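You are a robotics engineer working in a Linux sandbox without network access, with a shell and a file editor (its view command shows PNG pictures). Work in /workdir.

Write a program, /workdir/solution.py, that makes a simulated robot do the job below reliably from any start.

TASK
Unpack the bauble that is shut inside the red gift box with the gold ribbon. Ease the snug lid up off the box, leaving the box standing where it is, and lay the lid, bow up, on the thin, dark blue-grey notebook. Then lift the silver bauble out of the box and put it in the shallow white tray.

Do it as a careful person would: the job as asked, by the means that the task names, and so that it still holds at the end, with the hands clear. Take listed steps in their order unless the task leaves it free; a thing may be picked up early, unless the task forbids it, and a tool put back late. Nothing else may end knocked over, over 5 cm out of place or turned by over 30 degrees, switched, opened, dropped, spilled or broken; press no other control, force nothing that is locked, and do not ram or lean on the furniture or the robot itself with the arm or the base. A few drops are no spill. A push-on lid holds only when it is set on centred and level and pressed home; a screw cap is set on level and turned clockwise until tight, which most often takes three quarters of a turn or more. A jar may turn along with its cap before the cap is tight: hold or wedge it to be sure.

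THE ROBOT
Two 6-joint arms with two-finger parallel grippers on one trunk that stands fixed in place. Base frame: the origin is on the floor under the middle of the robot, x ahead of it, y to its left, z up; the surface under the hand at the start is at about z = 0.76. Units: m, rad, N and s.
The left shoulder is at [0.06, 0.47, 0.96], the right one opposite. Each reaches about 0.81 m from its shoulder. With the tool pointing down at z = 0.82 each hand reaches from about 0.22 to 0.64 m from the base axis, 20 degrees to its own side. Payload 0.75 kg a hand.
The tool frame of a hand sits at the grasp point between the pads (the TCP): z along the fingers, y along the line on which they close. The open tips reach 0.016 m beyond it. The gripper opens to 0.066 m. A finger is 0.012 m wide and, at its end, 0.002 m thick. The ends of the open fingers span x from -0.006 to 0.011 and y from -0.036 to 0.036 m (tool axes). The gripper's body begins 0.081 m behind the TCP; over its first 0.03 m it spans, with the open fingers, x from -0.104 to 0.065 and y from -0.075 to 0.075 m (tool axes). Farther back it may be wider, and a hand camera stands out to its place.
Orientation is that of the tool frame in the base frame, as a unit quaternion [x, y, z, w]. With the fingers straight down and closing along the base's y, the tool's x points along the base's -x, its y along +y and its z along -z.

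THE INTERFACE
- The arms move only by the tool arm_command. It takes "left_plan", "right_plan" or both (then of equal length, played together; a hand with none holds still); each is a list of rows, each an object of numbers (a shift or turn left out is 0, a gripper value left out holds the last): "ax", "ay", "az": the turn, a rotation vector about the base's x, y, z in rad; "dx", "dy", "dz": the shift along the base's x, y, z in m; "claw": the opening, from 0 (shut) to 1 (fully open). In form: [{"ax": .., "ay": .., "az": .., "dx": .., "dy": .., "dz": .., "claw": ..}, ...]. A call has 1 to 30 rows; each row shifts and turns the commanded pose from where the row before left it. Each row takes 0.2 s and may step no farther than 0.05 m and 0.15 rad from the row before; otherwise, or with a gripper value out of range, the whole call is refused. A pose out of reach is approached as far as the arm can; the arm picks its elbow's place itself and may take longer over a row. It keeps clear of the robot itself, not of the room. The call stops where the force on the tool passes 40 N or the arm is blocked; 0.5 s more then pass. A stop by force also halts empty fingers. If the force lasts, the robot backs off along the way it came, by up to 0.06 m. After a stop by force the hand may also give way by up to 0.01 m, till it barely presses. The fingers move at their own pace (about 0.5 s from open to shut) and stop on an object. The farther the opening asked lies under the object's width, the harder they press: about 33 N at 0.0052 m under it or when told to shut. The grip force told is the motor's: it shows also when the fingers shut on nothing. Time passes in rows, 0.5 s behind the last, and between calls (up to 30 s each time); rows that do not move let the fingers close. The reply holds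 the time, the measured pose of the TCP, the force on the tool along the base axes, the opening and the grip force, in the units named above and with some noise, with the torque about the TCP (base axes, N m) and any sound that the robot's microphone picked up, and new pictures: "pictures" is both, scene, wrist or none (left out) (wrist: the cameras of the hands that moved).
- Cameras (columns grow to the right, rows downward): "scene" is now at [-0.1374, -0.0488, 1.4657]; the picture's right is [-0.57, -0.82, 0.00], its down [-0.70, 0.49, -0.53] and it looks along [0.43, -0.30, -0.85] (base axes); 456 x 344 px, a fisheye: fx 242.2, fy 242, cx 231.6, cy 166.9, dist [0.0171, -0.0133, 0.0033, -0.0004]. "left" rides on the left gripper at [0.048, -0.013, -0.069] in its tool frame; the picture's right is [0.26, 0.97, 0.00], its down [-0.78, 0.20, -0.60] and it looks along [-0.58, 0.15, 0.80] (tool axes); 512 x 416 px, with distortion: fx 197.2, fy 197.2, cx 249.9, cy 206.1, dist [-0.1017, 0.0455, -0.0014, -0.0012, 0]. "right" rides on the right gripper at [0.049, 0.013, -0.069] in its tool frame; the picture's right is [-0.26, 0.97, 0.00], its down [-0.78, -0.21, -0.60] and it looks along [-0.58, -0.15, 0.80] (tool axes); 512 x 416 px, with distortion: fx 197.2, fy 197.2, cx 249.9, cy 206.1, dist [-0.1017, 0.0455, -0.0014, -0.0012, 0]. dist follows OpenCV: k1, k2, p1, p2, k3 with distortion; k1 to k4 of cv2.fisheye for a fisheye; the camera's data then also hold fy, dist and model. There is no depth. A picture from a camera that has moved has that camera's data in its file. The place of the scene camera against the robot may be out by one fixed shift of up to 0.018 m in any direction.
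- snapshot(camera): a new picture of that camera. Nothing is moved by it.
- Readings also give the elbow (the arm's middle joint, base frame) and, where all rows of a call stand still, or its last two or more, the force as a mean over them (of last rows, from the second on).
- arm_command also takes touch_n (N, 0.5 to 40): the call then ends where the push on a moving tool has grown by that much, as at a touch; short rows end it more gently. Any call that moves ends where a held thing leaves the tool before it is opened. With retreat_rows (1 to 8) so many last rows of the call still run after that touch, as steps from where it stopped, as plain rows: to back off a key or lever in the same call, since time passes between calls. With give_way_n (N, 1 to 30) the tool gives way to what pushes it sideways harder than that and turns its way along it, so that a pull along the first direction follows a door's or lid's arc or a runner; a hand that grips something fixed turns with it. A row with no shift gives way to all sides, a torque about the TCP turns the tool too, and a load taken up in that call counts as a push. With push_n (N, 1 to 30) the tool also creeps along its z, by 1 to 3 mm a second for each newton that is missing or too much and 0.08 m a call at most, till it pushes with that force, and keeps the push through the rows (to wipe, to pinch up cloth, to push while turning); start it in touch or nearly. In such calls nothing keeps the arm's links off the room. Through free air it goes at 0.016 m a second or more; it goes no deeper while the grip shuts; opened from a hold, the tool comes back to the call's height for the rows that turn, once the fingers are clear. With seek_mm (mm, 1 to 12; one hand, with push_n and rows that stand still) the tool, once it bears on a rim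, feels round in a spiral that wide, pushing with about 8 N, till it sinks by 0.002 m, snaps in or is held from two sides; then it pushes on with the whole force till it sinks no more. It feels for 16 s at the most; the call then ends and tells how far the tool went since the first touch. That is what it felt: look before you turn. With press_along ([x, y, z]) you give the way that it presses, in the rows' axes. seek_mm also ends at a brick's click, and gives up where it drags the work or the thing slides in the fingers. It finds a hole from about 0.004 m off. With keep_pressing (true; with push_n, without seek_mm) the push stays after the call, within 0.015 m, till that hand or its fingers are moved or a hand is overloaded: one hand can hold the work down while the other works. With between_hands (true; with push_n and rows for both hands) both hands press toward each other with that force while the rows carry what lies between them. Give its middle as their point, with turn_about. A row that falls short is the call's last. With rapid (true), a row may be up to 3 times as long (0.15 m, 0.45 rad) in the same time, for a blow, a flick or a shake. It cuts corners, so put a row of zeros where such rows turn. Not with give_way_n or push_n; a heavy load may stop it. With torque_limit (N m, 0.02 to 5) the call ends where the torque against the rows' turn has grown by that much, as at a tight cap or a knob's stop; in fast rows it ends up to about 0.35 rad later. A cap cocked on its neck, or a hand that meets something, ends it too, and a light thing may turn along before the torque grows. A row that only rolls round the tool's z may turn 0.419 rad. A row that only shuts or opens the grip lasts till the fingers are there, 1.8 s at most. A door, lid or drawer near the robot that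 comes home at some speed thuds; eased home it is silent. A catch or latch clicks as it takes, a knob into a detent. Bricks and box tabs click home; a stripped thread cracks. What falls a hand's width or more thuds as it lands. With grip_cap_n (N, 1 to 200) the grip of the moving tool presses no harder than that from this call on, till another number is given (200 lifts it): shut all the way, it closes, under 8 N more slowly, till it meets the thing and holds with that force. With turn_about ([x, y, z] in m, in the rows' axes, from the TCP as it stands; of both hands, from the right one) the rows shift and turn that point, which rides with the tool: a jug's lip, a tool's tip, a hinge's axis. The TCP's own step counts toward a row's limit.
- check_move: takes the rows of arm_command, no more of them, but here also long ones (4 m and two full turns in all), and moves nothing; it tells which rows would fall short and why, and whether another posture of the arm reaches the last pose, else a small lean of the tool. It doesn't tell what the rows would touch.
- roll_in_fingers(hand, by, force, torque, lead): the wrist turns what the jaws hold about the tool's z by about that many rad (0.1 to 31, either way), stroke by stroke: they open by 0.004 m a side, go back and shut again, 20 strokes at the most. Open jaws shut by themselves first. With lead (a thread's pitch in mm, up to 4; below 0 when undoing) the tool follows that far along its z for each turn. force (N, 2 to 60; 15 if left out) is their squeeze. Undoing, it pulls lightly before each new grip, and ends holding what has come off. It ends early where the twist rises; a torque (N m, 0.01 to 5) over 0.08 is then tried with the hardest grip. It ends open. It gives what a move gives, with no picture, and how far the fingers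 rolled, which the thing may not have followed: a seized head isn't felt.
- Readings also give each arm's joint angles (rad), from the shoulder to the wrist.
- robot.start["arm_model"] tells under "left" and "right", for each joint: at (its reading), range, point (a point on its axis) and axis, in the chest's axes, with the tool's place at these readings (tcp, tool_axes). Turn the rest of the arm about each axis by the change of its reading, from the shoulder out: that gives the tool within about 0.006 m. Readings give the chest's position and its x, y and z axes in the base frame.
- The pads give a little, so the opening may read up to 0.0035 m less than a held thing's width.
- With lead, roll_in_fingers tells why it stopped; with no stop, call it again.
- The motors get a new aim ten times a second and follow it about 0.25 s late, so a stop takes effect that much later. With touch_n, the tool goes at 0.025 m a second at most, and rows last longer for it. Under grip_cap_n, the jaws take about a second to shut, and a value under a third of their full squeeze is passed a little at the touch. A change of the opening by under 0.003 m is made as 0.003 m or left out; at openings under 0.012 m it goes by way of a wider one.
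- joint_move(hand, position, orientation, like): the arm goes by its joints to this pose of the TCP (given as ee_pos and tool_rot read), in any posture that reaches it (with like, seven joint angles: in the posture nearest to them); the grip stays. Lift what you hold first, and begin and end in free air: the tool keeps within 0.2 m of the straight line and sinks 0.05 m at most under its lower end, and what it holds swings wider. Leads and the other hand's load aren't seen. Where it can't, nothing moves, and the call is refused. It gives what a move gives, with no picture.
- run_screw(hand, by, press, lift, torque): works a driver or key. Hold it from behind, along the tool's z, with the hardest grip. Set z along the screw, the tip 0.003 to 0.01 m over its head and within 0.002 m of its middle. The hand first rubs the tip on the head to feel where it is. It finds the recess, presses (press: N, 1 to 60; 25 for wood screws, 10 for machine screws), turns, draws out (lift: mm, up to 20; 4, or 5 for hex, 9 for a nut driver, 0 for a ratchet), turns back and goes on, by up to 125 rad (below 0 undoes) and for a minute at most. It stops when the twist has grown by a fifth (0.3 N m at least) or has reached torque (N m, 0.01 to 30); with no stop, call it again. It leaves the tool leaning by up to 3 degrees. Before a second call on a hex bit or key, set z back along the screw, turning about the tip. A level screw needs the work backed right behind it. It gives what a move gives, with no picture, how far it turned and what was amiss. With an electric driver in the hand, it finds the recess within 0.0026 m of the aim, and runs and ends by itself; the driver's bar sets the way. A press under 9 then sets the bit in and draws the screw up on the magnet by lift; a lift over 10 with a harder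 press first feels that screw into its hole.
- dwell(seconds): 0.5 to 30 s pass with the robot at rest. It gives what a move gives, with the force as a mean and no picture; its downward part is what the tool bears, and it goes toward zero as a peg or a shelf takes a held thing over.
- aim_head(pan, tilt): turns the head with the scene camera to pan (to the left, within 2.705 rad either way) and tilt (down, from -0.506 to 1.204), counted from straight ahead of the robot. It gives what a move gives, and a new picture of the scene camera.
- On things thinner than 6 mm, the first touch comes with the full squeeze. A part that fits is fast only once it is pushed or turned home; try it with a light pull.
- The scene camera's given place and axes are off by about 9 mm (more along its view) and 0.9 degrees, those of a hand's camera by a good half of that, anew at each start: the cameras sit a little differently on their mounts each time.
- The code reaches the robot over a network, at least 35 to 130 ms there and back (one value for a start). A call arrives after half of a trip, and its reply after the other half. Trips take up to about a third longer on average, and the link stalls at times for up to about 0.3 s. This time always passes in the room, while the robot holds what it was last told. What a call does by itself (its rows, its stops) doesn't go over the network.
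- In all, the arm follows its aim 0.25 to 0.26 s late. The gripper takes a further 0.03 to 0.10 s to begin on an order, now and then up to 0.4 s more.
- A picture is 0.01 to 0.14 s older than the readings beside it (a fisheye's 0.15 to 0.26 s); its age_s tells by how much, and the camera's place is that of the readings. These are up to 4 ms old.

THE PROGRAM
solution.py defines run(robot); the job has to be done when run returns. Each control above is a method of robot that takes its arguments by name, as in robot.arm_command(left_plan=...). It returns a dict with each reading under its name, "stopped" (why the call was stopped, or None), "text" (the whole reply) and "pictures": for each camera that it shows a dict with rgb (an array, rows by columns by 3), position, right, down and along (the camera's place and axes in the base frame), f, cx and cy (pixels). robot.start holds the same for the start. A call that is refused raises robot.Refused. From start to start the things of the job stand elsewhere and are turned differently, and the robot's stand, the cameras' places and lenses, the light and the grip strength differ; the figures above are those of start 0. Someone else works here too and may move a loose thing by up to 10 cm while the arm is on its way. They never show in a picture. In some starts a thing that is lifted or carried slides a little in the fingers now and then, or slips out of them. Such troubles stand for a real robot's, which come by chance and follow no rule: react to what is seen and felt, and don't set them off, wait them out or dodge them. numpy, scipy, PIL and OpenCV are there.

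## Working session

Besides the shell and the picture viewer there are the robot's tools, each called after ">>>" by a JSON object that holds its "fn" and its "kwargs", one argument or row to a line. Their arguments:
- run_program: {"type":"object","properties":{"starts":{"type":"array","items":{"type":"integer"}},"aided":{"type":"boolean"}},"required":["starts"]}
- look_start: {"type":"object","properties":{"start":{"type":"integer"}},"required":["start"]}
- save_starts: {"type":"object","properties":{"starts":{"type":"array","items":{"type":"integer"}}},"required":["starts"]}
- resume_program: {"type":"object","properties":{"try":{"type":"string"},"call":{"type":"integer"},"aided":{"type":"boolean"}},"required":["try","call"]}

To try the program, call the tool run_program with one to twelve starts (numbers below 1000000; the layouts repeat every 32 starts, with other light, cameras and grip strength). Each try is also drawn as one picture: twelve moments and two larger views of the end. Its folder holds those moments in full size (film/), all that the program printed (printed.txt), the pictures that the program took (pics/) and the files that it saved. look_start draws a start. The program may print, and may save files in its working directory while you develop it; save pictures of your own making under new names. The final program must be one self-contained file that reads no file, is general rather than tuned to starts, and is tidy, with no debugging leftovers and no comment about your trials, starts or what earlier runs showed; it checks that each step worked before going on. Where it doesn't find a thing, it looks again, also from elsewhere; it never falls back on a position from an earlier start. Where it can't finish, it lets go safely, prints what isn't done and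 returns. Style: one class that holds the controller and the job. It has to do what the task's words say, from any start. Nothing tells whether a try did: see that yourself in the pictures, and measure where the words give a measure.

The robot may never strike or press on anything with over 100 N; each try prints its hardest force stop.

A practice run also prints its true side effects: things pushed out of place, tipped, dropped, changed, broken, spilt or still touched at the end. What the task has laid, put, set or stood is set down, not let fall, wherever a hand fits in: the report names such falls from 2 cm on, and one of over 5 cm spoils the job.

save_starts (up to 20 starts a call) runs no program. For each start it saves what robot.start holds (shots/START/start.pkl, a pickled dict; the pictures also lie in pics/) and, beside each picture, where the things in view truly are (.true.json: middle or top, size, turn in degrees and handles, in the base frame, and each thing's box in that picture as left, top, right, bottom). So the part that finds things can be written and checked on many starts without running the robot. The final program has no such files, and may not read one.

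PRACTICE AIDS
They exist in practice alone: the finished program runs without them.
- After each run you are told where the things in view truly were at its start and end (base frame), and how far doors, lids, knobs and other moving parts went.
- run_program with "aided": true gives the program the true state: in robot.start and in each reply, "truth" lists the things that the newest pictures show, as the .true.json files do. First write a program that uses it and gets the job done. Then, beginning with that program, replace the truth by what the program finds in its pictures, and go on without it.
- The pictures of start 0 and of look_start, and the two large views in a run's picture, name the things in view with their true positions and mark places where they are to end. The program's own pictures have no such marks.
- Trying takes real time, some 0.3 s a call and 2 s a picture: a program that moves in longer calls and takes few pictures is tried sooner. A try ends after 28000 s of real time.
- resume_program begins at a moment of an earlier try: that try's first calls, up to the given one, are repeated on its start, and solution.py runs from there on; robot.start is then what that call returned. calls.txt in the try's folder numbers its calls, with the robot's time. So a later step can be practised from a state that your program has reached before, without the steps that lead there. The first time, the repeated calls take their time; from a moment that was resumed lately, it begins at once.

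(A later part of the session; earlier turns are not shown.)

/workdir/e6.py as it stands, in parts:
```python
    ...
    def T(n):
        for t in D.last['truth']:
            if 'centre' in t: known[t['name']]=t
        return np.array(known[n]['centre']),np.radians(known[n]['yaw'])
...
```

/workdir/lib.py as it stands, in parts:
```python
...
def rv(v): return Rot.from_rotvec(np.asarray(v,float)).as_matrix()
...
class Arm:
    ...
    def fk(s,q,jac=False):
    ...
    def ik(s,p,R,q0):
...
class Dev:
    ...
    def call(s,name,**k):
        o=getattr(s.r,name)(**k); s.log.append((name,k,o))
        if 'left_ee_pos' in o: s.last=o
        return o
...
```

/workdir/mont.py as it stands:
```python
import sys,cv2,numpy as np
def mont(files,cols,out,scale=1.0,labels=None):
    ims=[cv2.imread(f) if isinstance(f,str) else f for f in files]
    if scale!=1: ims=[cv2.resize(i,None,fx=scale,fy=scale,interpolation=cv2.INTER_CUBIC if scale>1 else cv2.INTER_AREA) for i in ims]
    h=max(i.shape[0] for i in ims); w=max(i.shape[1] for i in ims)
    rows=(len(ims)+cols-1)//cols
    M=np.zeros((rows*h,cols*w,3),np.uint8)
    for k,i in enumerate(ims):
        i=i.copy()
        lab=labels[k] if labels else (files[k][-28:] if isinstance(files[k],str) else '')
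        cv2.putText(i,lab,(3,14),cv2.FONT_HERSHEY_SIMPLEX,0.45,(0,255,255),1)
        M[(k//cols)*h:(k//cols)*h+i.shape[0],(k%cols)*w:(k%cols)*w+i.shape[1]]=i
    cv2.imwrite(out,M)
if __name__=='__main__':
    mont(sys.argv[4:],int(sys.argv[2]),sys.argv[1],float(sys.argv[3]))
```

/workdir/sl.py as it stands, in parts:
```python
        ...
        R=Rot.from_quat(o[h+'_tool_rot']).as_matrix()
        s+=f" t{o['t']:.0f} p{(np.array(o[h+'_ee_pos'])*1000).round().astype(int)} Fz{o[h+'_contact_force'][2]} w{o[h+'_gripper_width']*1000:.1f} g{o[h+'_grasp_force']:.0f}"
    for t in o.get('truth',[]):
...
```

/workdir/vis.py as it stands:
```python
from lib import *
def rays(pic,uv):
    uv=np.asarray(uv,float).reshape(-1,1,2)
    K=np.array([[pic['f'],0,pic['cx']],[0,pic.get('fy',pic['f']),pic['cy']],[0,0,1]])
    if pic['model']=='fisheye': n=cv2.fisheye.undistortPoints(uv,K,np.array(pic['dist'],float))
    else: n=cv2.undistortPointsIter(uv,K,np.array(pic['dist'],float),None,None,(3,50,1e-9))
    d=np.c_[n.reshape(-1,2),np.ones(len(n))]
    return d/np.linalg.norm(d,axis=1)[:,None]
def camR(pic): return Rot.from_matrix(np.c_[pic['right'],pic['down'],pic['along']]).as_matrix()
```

View /workdir/v/a.png

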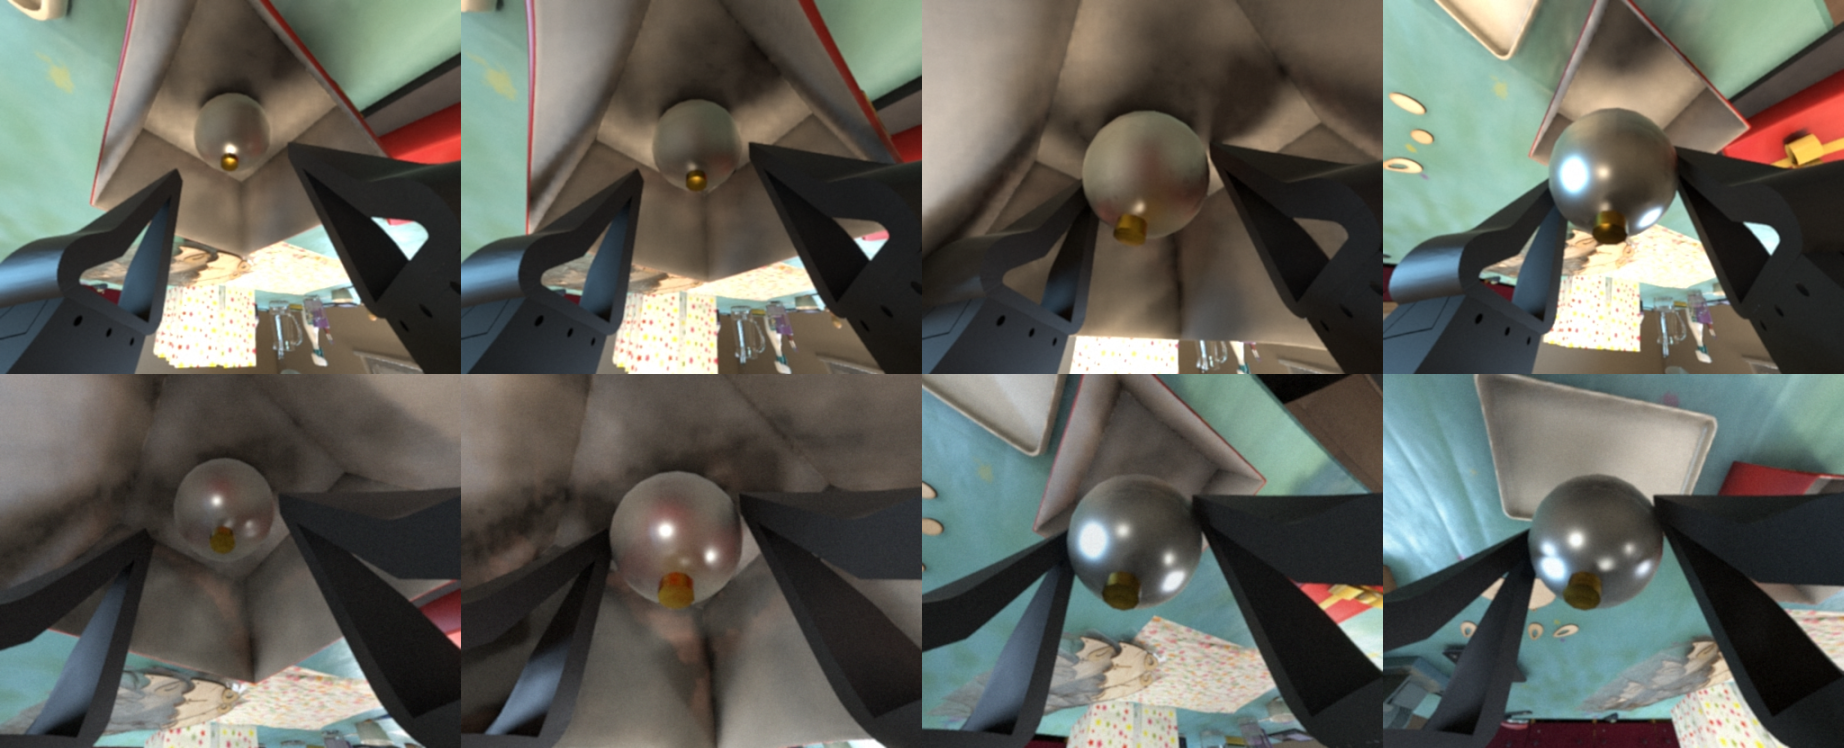

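```bash
cd /workdir; cat > t4.py <<'E'
from lib import *
import glob
J=[0,1,3,4,5,6]
for r in ('009_start32','009_start34','009_start37','009_start41'):
  L=pickle.load(open(f'runs/{r}/log.pkl','rb'));S=L[0][2]
  for h in('left','right'):
    A=Arm(S['arm_model'][h],np.array(S['chest position']))
    p,R=A.fk(A.at);q=A.at.copy();qm0=q.copy();rec=[]
    for n,k,o in L[1:]:
        if n!='arm_command' or h+'_plan' not in k: continue
        if o['stopped'] or 'out of reach' in o['text']: break
        for row in k[h+'_plan']:
            p=p+[row.get(x,0) for x in('dx','dy','dz')];R=rv([row.get(x,0) for x in('ax','ay','az')])@R
        qm=np.array(o[h+'_joint angles'])[J]
        q,e=A.ik(p,R,qm)
        pf,Rf=A.fk(qm)
        rec.append(np.r_[qm-qm0,q-qm,qm,(pf-o[h+'_ee_pos'])]);qm0=qm
    rec=np.array(rec)
    s=f'{r[-2:]} {h[0]} '
    for j in range(6):
        a=rec[rec[:,j]>0.004,6+j]*1000;b=rec[rec[:,j]<-0.004,6+j]*1000
        f=lambda a:f'{np.median(a):5.1f}±{a.std():4.1f}' if len(a) else '     -    '
        s+=f'|{f(a)} {f(b)}'
    print(s,'fk',np.abs(rec[:,18:]).max().round(4))
    if r=='009_start34' and h=='left': print((rec[2:22][:,:12]*1000).round().astype(int))
E
python3 t4.py
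```

```text
32 l | -1.4± 1.3  -6.8± 3.7| 14.5±19.9 -22.5±15.9| 35.4±15.5  30.6±17.3| 48.3±19.2  28.8± 7.7|-41.3±18.5 -37.3±20.1|-30.2±10.2 -68.8±23.1 fk 0.001
32 r |  6.4± 1.4  -2.4± 2.0| 14.4± 5.4 -18.0±11.6| -7.1± 4.8 -15.7± 2.2| -2.4± 0.1  -2.3± 1.0|  6.5± 3.6  -0.5± 3.5| -1.9± 4.6   2.5± 3.2 fk 0.0006
34 l |-10.3± 4.0 -19.6± 4.7| 31.0±18.1 -11.8±10.6| 11.8±11.6   3.6± 6.7|143.0±146.4  39.2±18.1|-10.7± 8.3  -9.7±17.7|-36.0±55.6 -259.1±159.5 fk 0.0012
[[  62  227 -246    7  -14   49   -8    6   -2   41  -14  -31]
 [   0    9   64   14  -77  -28   -8    5   11   44  -15  -41]
 [  -1   11   65   23  -59  -45   -8   11   -3   33   -8  -25]
 [   0   15   10   -2  -21    7   -8    9    0   33  -12  -30]
 [   0    0   20    0  -28  -11   -7   15   -6   37   -7  -33]
 [   1    0    1    0   -2    6   -8   15   -7   37   -5  -39]
 [   0    2  -17  -10   23   10   -8    3   -6   40   -5  -37]
 [   2    2  -14   -7   21   12  -10   -7   -9   41   -2  -36]
 [   0   -2  -28   -5   33   12  -10  -13   -1   39  -10  -36]
 [   0    0  -31   -6   30   13  -10  -19    8   39  -14  -37]
 [   0    0  -21   -5   26   12  -10  -24    5   38  -13  -36]
 [   0   -2  -27   -5   26    9  -10  -25    4   38  -11  -32]
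 [   2   -2  -43   -7   40   15  -12  -24   17   39  -21  -34]
 [   0    0    0    0    0    0  -12  -24   17   39  -21  -34]
 [-239 -813 1270  209 -324 -481  -20  -12   27   57  -12  -73]
 [ 118   58  288   18 -588  399  -13   29   17  229  -28 -241]
 [   7  104   14  354  -95 -356  -17   33   14  373    3 -390]
 [   2   16    4   98  -12  -97  -19   33   12  375   11 -395]
 [   0   12    2  122   -9 -126  -19   37   11  357   18 -374]
 [   0    9    0  101   -5  -96  -19   45   12  361   23 -385]]
34 r | 10.3± 1.4   5.5± 3.5| 19.4±11.9 -14.0± 7.4|-11.0±12.6 -23.6± 9.6|-13.0± 2.2 -18.6± 2.8| -2.4± 9.2  -0.5±12.0|  9.3± 0.0   9.4± 9.7 fk 0.0009
37 l | -4.6± 0.8 -13.2± 2.8| 29.5±11.7 -14.5± 6.7| -3.2±11.1 -11.6± 6.2| 28.5± 5.1  28.9± 9.2| -2.9± 6.5  -5.5± 9.0|-21.0± 3.3 -39.6± 9.6 fk 0.0009
37 r |  7.1± 1.5   2.6± 1.7| 19.0± 6.4 -21.2±10.9|  0.5±11.0  -8.2±11.0|-19.0± 0.0 -18.1± 2.9| -6.9± 6.1 -13.3± 9.9|  6.7± 4.2   4.6± 7.3 fk 0.0012
41 l | -9.4± 2.2 -17.8± 6.3| 23.3±23.3   9.4±18.7| -5.8±16.3  -6.4± 9.2| 52.2±15.6  57.0±16.4| -7.2±22.8  -8.3±17.2|-54.3±18.7 -65.9±15.3 fk 0.001
41 r | -0.2± 0.0  -3.8± 2.2| 29.1± 8.8  -9.6±27.6| -7.3± 7.0 -18.9± 2.5| -3.0± 4.3  -0.9± 1.1|  5.9±13.0  -3.8± 8.2|  2.0± 3.9   2.9± 6.4 fk 0.0011
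```

```bash
cd /workdir; cat > t5.py <<'E'
from vis import *
from scipy.optimize import least_squares
def proj(pic,X):
    x=X[...,0]/X[...,2];y=X[...,1]/X[...,2];k1,k2,p1,p2,k3=pic['dist'];r=x*x+y*y;g=1+r*(k1+r*(k2+r*k3))
    return np.stack([pic['f']*(x*g+2*p1*x*y+p2*(r+2*x*x))+pic['cx'],pic['fy']*(y*g+p1*(r+2*y*y)+2*p2*x*y)+pic['cy']],-1)
def mount(o,h):
    pic=o['pictures'][h];R=Rot.from_quat(o[h+'_tool_rot']).as_matrix()
    return R.T@(pic['position']-o[h+'_ee_pos']),R.T@camR(pic)
L=pickle.load(open('runs/006_start1/log.pkl','rb'));o=L[18][2];pic=o['pictures']['right']
f=lambda p:(np.array(p,float)+0.5)/4-0.5+[100,10]
t,C=mount(o,'right')
rl=rays(pic,f([(322,695),(355,752),(0,880),(290,1100)]))@C.T;rr=rays(pic,f([(858,562),(860,625),(1120,590),(1115,1100)]))@C.T
P=[]
for i in range(2):
    s=least_squares(lambda x:np.r_[t+x[0]*rl[i]-[x[2],-.034,x[3]]-[x[4],x[5],x[6]],t+x[1]*rr[i]-[x[2],.034,x[3]]-[x[4],x[5],x[6]],x[4]*1,x[6]*1],[.1,.1,0,0,0,0,0]);print(s.x,s.cost)
    P.append(s.x)
print(t)
for i in (2,3):
    n1=np.cross(rl[i],rl[3-i if i==3 else 0] if False else rl[0 if i==2 else 1]);n2=np.cross(rr[i],rr[0 if i==2 else 1])*[1,-1,1]
    d=np.cross(n1,n2);d/=np.linalg.norm(d);print(d)
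E
python3 t5.py
```

```text
[0.107  0.0981 0.0089 0.0191 0.     0.0002 0.    ] 1.2087391283580187e-08
[ 0.1116  0.103  -0.0003  0.0201 -0.      0.0001 -0.    ] 3.733478181486231e-07
[ 0.0483  0.0136 -0.0684]
[-0.1705  0.4254  0.8888]
[0.4042 0.1329 0.9049]
```

```bash
cd /workdir; cat > core.py <<'E'
import cv2
import numpy as np
from scipy.spatial.transform import Rotation
class V:
    @staticmethod
    def turn(vector):
        return cv2.Rodrigues(np.asarray(vector, float))[0]

    @staticmethod
    def project(view, points):
        """Pixels of points given in the frame that the view's pose is given in."""
        c = (np.asarray(points, float) - view['at']) @ view['axes']
        depth = np.maximum(c[..., 2], 1e-3)
        x, y = c[..., 0] / depth, c[..., 1] / depth
        r2, k = x * x + y * y, view['dist']
        if view['model'] == 'fisheye':
            r = np.sqrt(r2) + 1e-9
            a = np.arctan(r)
            g = a * (1 + a**2 * (k[0] + a**2 * (k[1] + a**2 * (k[2] + a**2 * k[3])))) / r
            u, v = x * g, y * g
        else:
            g = 1 + r2 * (k[0] + r2 * (k[1] + r2 * k[4]))
            u = x * g + 2 * k[2] * x * y + k[3] * (r2 + 2 * x * x)
            v = y * g + k[2] * (r2 + 2 * y * y) + 2 * k[3] * x * y
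        pixels = np.stack([view['f'] * u + view['cx'], view['fy'] * v + view['cy']], -1)
        return np.clip(pixels, -5000, 5000)

    @staticmethod
    def sample(image, pixels, outside=0.0):
        grid = pixels.reshape(-1, pixels.shape[-2], 2).astype(np.float32)
        values = cv2.remap(image, grid, None, cv2.INTER_LINEAR, borderValue=outside)
        return values.reshape(pixels.shape[:-1]+image.shape[2:])
def mk(pic):
    v=dict(pic);v['at']=np.array(pic['position'],float);v['axes']=Rotation.from_matrix(np.c_[pic['right'],pic['down'],pic['along']]).as_matrix();return v
E
cat > t6.py <<'E'
from core import *
import pickle,glob
from mont import mont
out=[]
pics=[pickle.load(open(f,'rb'))[1][2]['pictures']['scene'] for f in sorted(glob.glob('runs/009*/log.pkl'))][:3]+[pickle.load(open(f'shots/{s}/start.pkl','rb'))['pictures']['scene'] for s in (4,8,19,22,28)]
for p in pics:
    v=mk(p);xs=np.arange(0.75,0.1,-.004);ys=np.arange(0.7,-0.75,-.004)
    G=np.stack(np.broadcast_arrays(xs[:,None],ys[None],0.775),-1)
    im=V.sample(v['rgb'].astype(np.float32),V.project(v,G));r,g,b=im.transpose(2,0,1)
    cy=(g-r)/(g+r+20)
    out+= [im[:,:,::-1].astype(np.uint8),cv2.applyColorMap(np.clip(128+cy*700,0,255).astype(np.uint8),cv2.COLORMAP_JET)]
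mont(out,4,'v/a.png',1.25)
E
python3 t6.py
```

```text
(no output)
```

View /workdir/v/a.png

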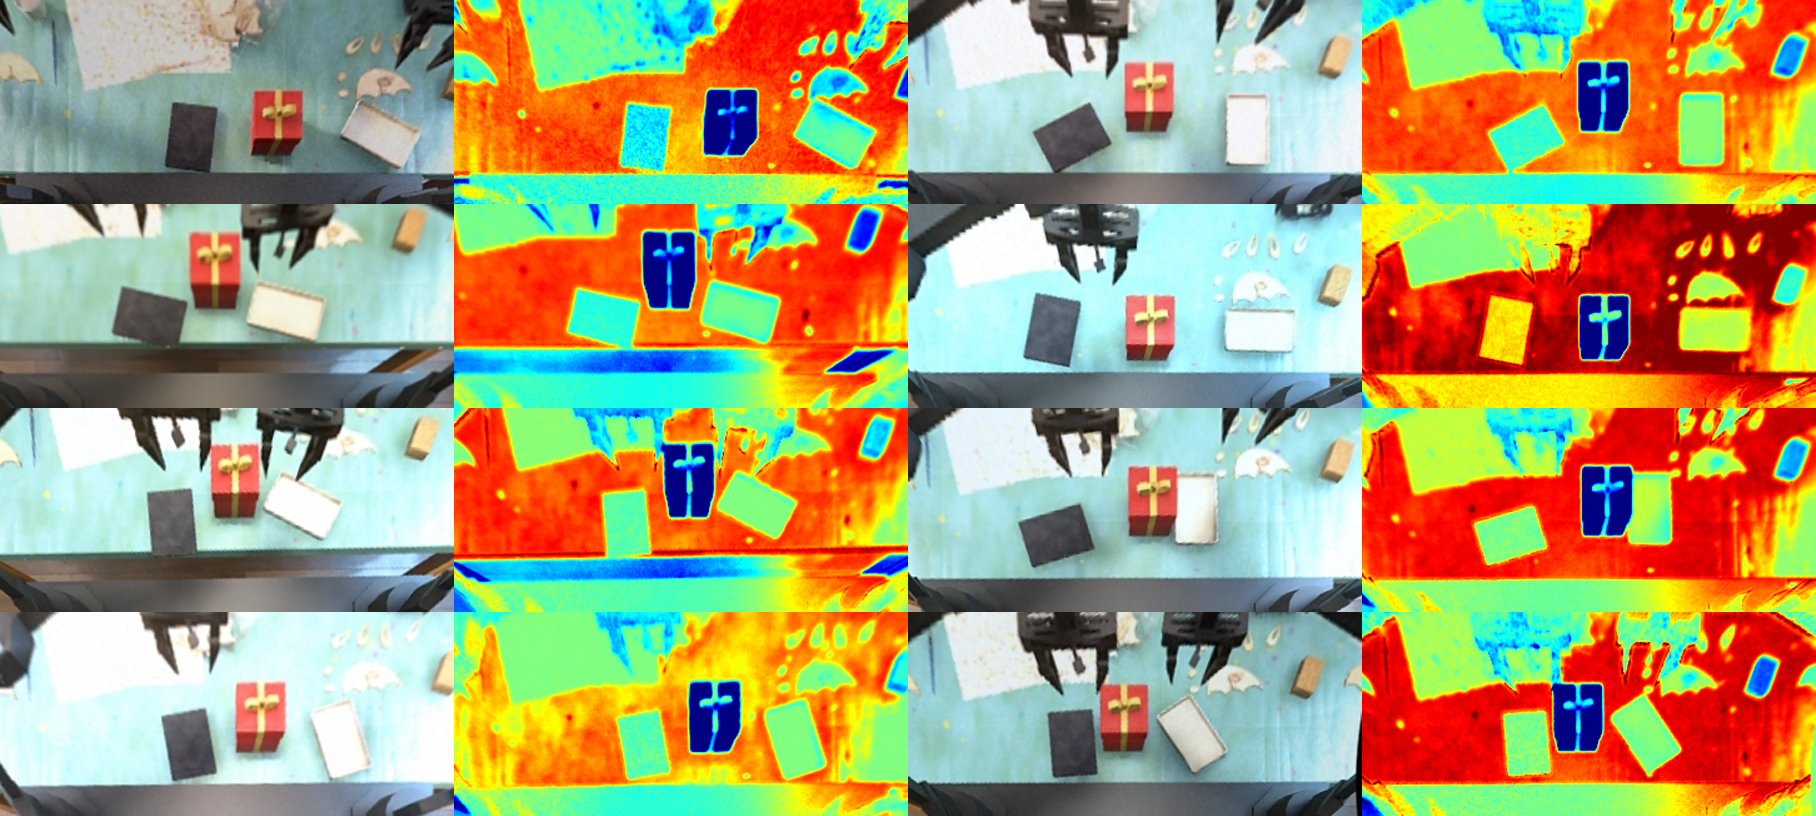

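```bash
cd /workdir; cat > t7.py <<'E'
from core import *
import pickle,glob
from scipy.optimize import least_squares
from mont import mont
np.set_printoptions(precision=4,suppress=True,linewidth=200)
D=[]
for s in range(32):
    o=pickle.load(open(f'shots/{s}/start.pkl','rb'))
    for h in('left','right'):
        v=mk(o['pictures'][h]);R=Rotation.from_quat(o[h+'_tool_rot']).as_matrix()
        v['at']=R.T@(v['at']-o[h+'_ee_pos']);v['axes']=R.T@v['axes']
        v['m']=np.array([1,1 if h=='right' else -1,1.])
        v['g']=cv2.GaussianBlur(np.sqrt(v['rgb'].astype(np.float32).max(2)),(0,0),0.7);D.append(v)
for h in(0,1):
    a=np.array([v['at'] for v in D[h::2]]);print(a.mean(0),a.std(0),Rotation.from_matrix([v['axes'] for v in D[h::2]]).mean().as_matrix().ravel())
    for v in D[h::2]: v['at']=a.mean(0)
# right camera model: per finger A,P1,P2,B
M=np.array([[[.009+.0076,-.034-.019,.016-.04],[.009,-.034,.016],[0,-.034,.017],[-.016,-.034,.016-.04]],
            [[.009+.0076,.034+.019,.016-.04],[.009,.034,.016],[0,.034,.017],[-.016,.034,.016-.04]]])
TS=[np.linspace(.08,.92,10),np.array([.35,.65]),np.linspace(.08,.92,10)]
def pts(M):
    P=[];T=[];O=[]
    for f in M:
        c=f.mean(0)
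        for k in range(3):
            for t in TS[k]: P.append(f[k]+(f[k+1]-f[k])*t);T.append(f[k+1]-f[k]);O.append(c)
    return np.array(P),np.array(T),np.array(O)
def vw(v,x):
    w=dict(v);w['at']=v['at']+x[:3];w['axes']=V.turn(x[3:])@v['axes'];return w
def geo(v,x,M):
    P,T,O=[a*v['m'] for a in pts(M)];w=vw(v,x)
    u=V.project(w,P);t=V.project(w,P+T*.01)-u;n=t[:,::-1]*[1,-1];n/=np.linalg.norm(n,axis=1)[:,None]
    n*=np.sign(((u-V.project(w,O))*n).sum(1))[:,None];return u,n
X=np.zeros((64,6))
g=np.arange(-.016,.0161,.002);G=np.stack(np.meshgrid(g,g,g),-1).reshape(-1,3)
for i,v in enumerate(D):
    u,n=geo(v,X[i],M);P=pts(M)[0]*v['m'];U=V.project(v,P[None]-G[:,None])
    sc=np.minimum(V.sample(v['g'],U+3*n)-V.sample(v['g'],U-3*n),4).mean(1);X[i,:3]=G[sc.argmax()]
for reach in (8,5,3,3):
    obs=[]
    for i,v in enumerate(D):
        u,n=geo(v,X[i],M);s=np.arange(-reach,reach+.01,.25)
        pr=V.sample(v['g'],u[:,None]+n[:,None]*s[None,:,None]);d=pr[:,4:]-pr[:,:-4];k=d.argmax(1)
        obs.append((u+n*s[2:-2][k][:,None],n,(d.max(1)>0.8)*1.))
    def res1(x,i,M):
        u=V.project(vw(D[i],x),pts(M)[0]*D[i]['m']);e,n,w=obs[i]
        return np.r_[((u-e)*n).sum(1)*w,x[:3]/.01*.3,x[3:]/.009*.3]
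    M0=M.copy()
    def res(z):
        Mz=z[:24].reshape(2,4,3);Xz=z[24:].reshape(64,6)
        gauge=np.r_[(Mz[:,[0,3],2]+.024).ravel()*1e4,Xz[:,:3].mean(0)*1e4*[1,0,1],(Mz[1,1:3,1]-Mz[0,1:3,1]-.068)*1e4,(Mz[1,1:3,1]+Mz[0,1:3,1])*1e4,(Mz[1,1:3]-Mz[0,1:3])[:,[0,2]].ravel()*3e3,(Mz-M0).ravel()*100]
        return np.r_[np.concatenate([res1(Xz[i],i,Mz) for i in range(64)]),gauge]
    z=np.r_[M.ravel(),X.ravel()];n1=len(res1(X[0],0,M));N=len(res(z))
    from scipy.sparse import lil_matrix
    for it in range(3):
        r=res(z);J=np.zeros((N,len(z)))
        for j in range(24): dz=z.copy();dz[j]+=1e-6;J[:,j]=(res(dz)-r)/1e-6
        for j in range(6):
            dz=z.copy();dz[24+j::6]+=1e-6;dr=(res(dz)-r)/1e-6
            for i in range(64): J[i*n1:(i+1)*n1,24+6*i+j]=dr[i*n1:(i+1)*n1];J[64*n1:,24+6*i+j]=dr[64*n1:]/64
        w=1/np.sqrt(1+(r/.5)**2);w[64*n1:]=1
        z=z-np.linalg.lstsq(J*w[:,None],r*w,rcond=None)[0]
    M=z[:24].reshape(2,4,3);X=z[24:].reshape(64,6);r=res(z)[:64*n1].reshape(64,n1)[:,:-6]
    print(reach,np.median(np.abs(r)),np.sqrt((r**2).mean()))
print(M);print('mean',X.mean(0),'std',X.std(0),np.abs(X).max(0));print(np.median(r,0).round(1))
out=[]
for i in range(0,64,5):
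    v=D[i];im=cv2.resize(v['rgb'][:,:,::-1],None,fx=2,fy=2,interpolation=cv2.INTER_CUBIC)
    for p in geo(v,X[i],M)[0]: cv2.circle(im,tuple(np.round(p*2+.5).astype(int)),2,(0,0,255),-1)
    out.append(im[240:640,160:860])
mont(out[:9],3,'v/a.png',0.85)
pickle.dump((M,X),open('fingers.pkl','wb'))
E
time python3 t7.py
```

```text
[ 0.0476 -0.0127 -0.0679] [0.001  0.0005 0.0013] [ 0.2565 -0.7758 -0.5765  0.9666  0.2055  0.1534 -0.0006 -0.5966  0.8025]
[ 0.048   0.0127 -0.068 ] [0.0011 0.0011 0.0002] [-0.2558 -0.7757 -0.577   0.9667 -0.2053 -0.1526 -0.0001 -0.5968  0.8024]
8 0.14856351102391913 0.64881689680575
5 0.14455070072101475 0.30297668376538317
3 0.14843360015713658 0.23015831637822212
3 0.1443354769472575 0.23414139094444653
[[[ 0.0175 -0.0525 -0.024 ]
  [ 0.0083 -0.034   0.0206]
  [-0.0021 -0.034   0.0206]
  [-0.0169 -0.0376 -0.024 ]]

 [[ 0.0175  0.0531 -0.024 ]
  [ 0.0084  0.034   0.0207]
  [-0.0022  0.034   0.0207]
  [-0.0179  0.0382 -0.024 ]]]
mean [-0.      0.     -0.     -0.0014 -0.      0.0003] std [0.0044 0.003  0.005  0.0058 0.0047 0.0063] [0.0103 0.0082 0.011  0.0136 0.0096 0.022 ]
[ 0.  -0.   0.  -0.   0.  -0.   0.   0.   0.   0.   0.   0.  -0.   0.   0.  -0.  -0.   0.   0.  -0.   0.   0.  -0.  -0.  -0.  -0.   0.  -0.  -0.   0.  -0.  -0.   0.  -0.1  0.   0.  -0.   0.   0.
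 -0.  -0.   0.  -0.   0. ]
real	0m7.659s
user	0m9.344s
sys	0m0.350s
```

View /workdir/v/a.png

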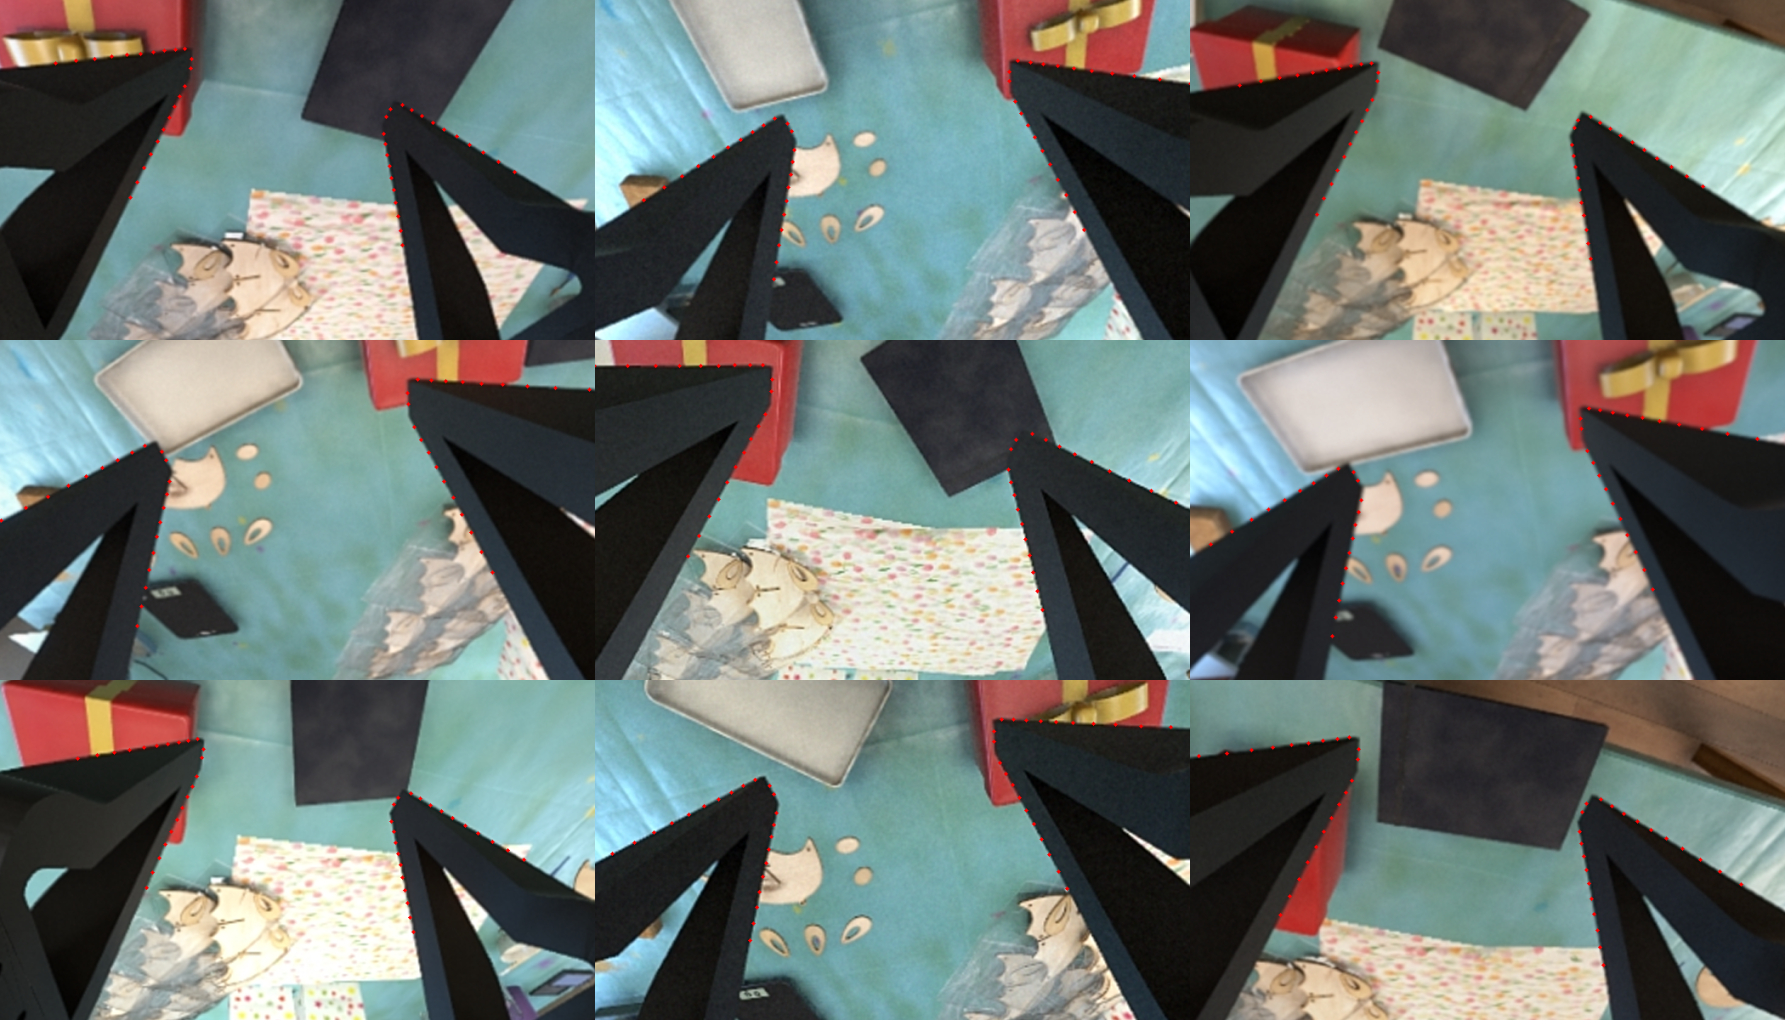

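```bash
cd /workdir; cat > t8.py <<'E'
exec(open('t7.py').read().split("D=[]")[0])
src=open('t7.py').read();exec(src[src.index('TS='):src.index('X=np.zeros')])
M,X=pickle.load(open('fingers.pkl','rb'))
def prep(o,h):
    v=mk(o['pictures'][h]);R=Rotation.from_quat(o[h+'_tool_rot']).as_matrix()
    v['at']=np.array([.0478,.0127*(1 if h=='right' else -1),-.068]);v['axes']=R.T@v['axes'];v['m']=np.array([1,1 if h=='right' else -1,1.])
    v['g']=cv2.GaussianBlur(np.sqrt(v['rgb'].astype(np.float32).max(2)),(0,0),0.7);v['w']=o[h+'_gripper_width'];return v
def sh(M,d): M=M.copy();M[0,:,1]+=d/2;M[1,:,1]-=d/2;return M
for r in ['004_start1']+[f[5:-8] for f in sorted(glob.glob('runs/009*/log.pkl'))]:
    L=pickle.load(open(f'runs/{r}/log.pkl','rb'))
    vs=[prep(o,'left') for n,k,o in L if 'left' in o.get('pictures',{}) and 'left_ee_pos' in o]
    a=[v for v in vs if v['w']>.065][2];b=[v for v in vs if .03<v['w']<.05][0]
    g=np.arange(-.016,.0161,.002);G=np.stack(np.meshgrid(g,g,g),-1).reshape(-1,3);x=np.zeros(7)
    u,n=geo(a,x[:6],M);P=pts(M)[0]*a['m'];U=V.project(a,P[None]-G[:,None])
    x[:3]=G[np.minimum(V.sample(a['g'],U+3*n)-V.sample(a['g'],U-3*n),4).mean(1).argmax()];x[6]=a['w']-b['w']
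    for reach in(6,3,3):
        obs=[]
        for v,d in((a,0),(b,x[6])):
            u,n=geo(v,x[:6],sh(M,d));s=np.arange(-reach,reach+.01,.25)
            pr=V.sample(v['g'],u[:,None]+n[:,None]*s[None,:,None]);dd=pr[:,4:]-pr[:,:-4]
            obs.append((u+n*s[2:-2][dd.argmax(1)][:,None],n,(dd.max(1)>0.8)*1.))
        f=lambda x:np.r_[np.concatenate([((V.project(vw(v,x[:6]),pts(sh(M,d))[0]*v['m'])-e)*n).sum(1)*w for (v,d),(e,n,w) in zip(((a,0),(b,x[6])),obs)]),x[:3]*30,x[3:6]*30]
        s=least_squares(f,x,loss='cauchy',f_scale=.5,x_scale=.001);x=s.x
    print(r,x,a['w']-b['w'],'scale',(a['w']-b['w'])/x[6],np.median(np.abs(s.fun)))
E
python3 t8.py
```

```text
004_start1 [-0.002   0.005   0.0016 -0.0099  0.0091 -0.0076  0.0338] 0.033100000000000004 scale 0.9804910534823943 0.22990399012309543
009_start32 [ 0.0044  0.0031  0.0046 -0.0057  0.0023 -0.0128  0.0205] 0.020000000000000004 scale 0.9753768019939113 0.1489802272248189
009_start34 [-0.0002 -0.0028  0.0016  0.0048 -0.0017 -0.0084  0.0208] 0.020000000000000004 scale 0.9618169386697014 0.17941741704408673
009_start37 [ 0.0013  0.0041 -0.0025  0.0078 -0.0081  0.0003  0.0207] 0.020000000000000004 scale 0.9683864929978832 0.14969692334558832
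009_start41 [ 0.0011  0.0008  0.0058 -0.0004  0.0043  0.0015  0.0206] 0.019999999999999997 scale 0.9691441799905702 0.056393384813004765
009_start48 [-0.005  -0.0015 -0.002  -0.0011 -0.0006 -0.0129  0.0206] 0.0201 scale 0.9760572096281707 0.1882176980970287
009_start52 [-0.0025  0.0002  0.0053 -0.0019  0.0046 -0.0067  0.0204] 0.019799999999999998 scale 0.9684505641651645 0.19403662146461936
```

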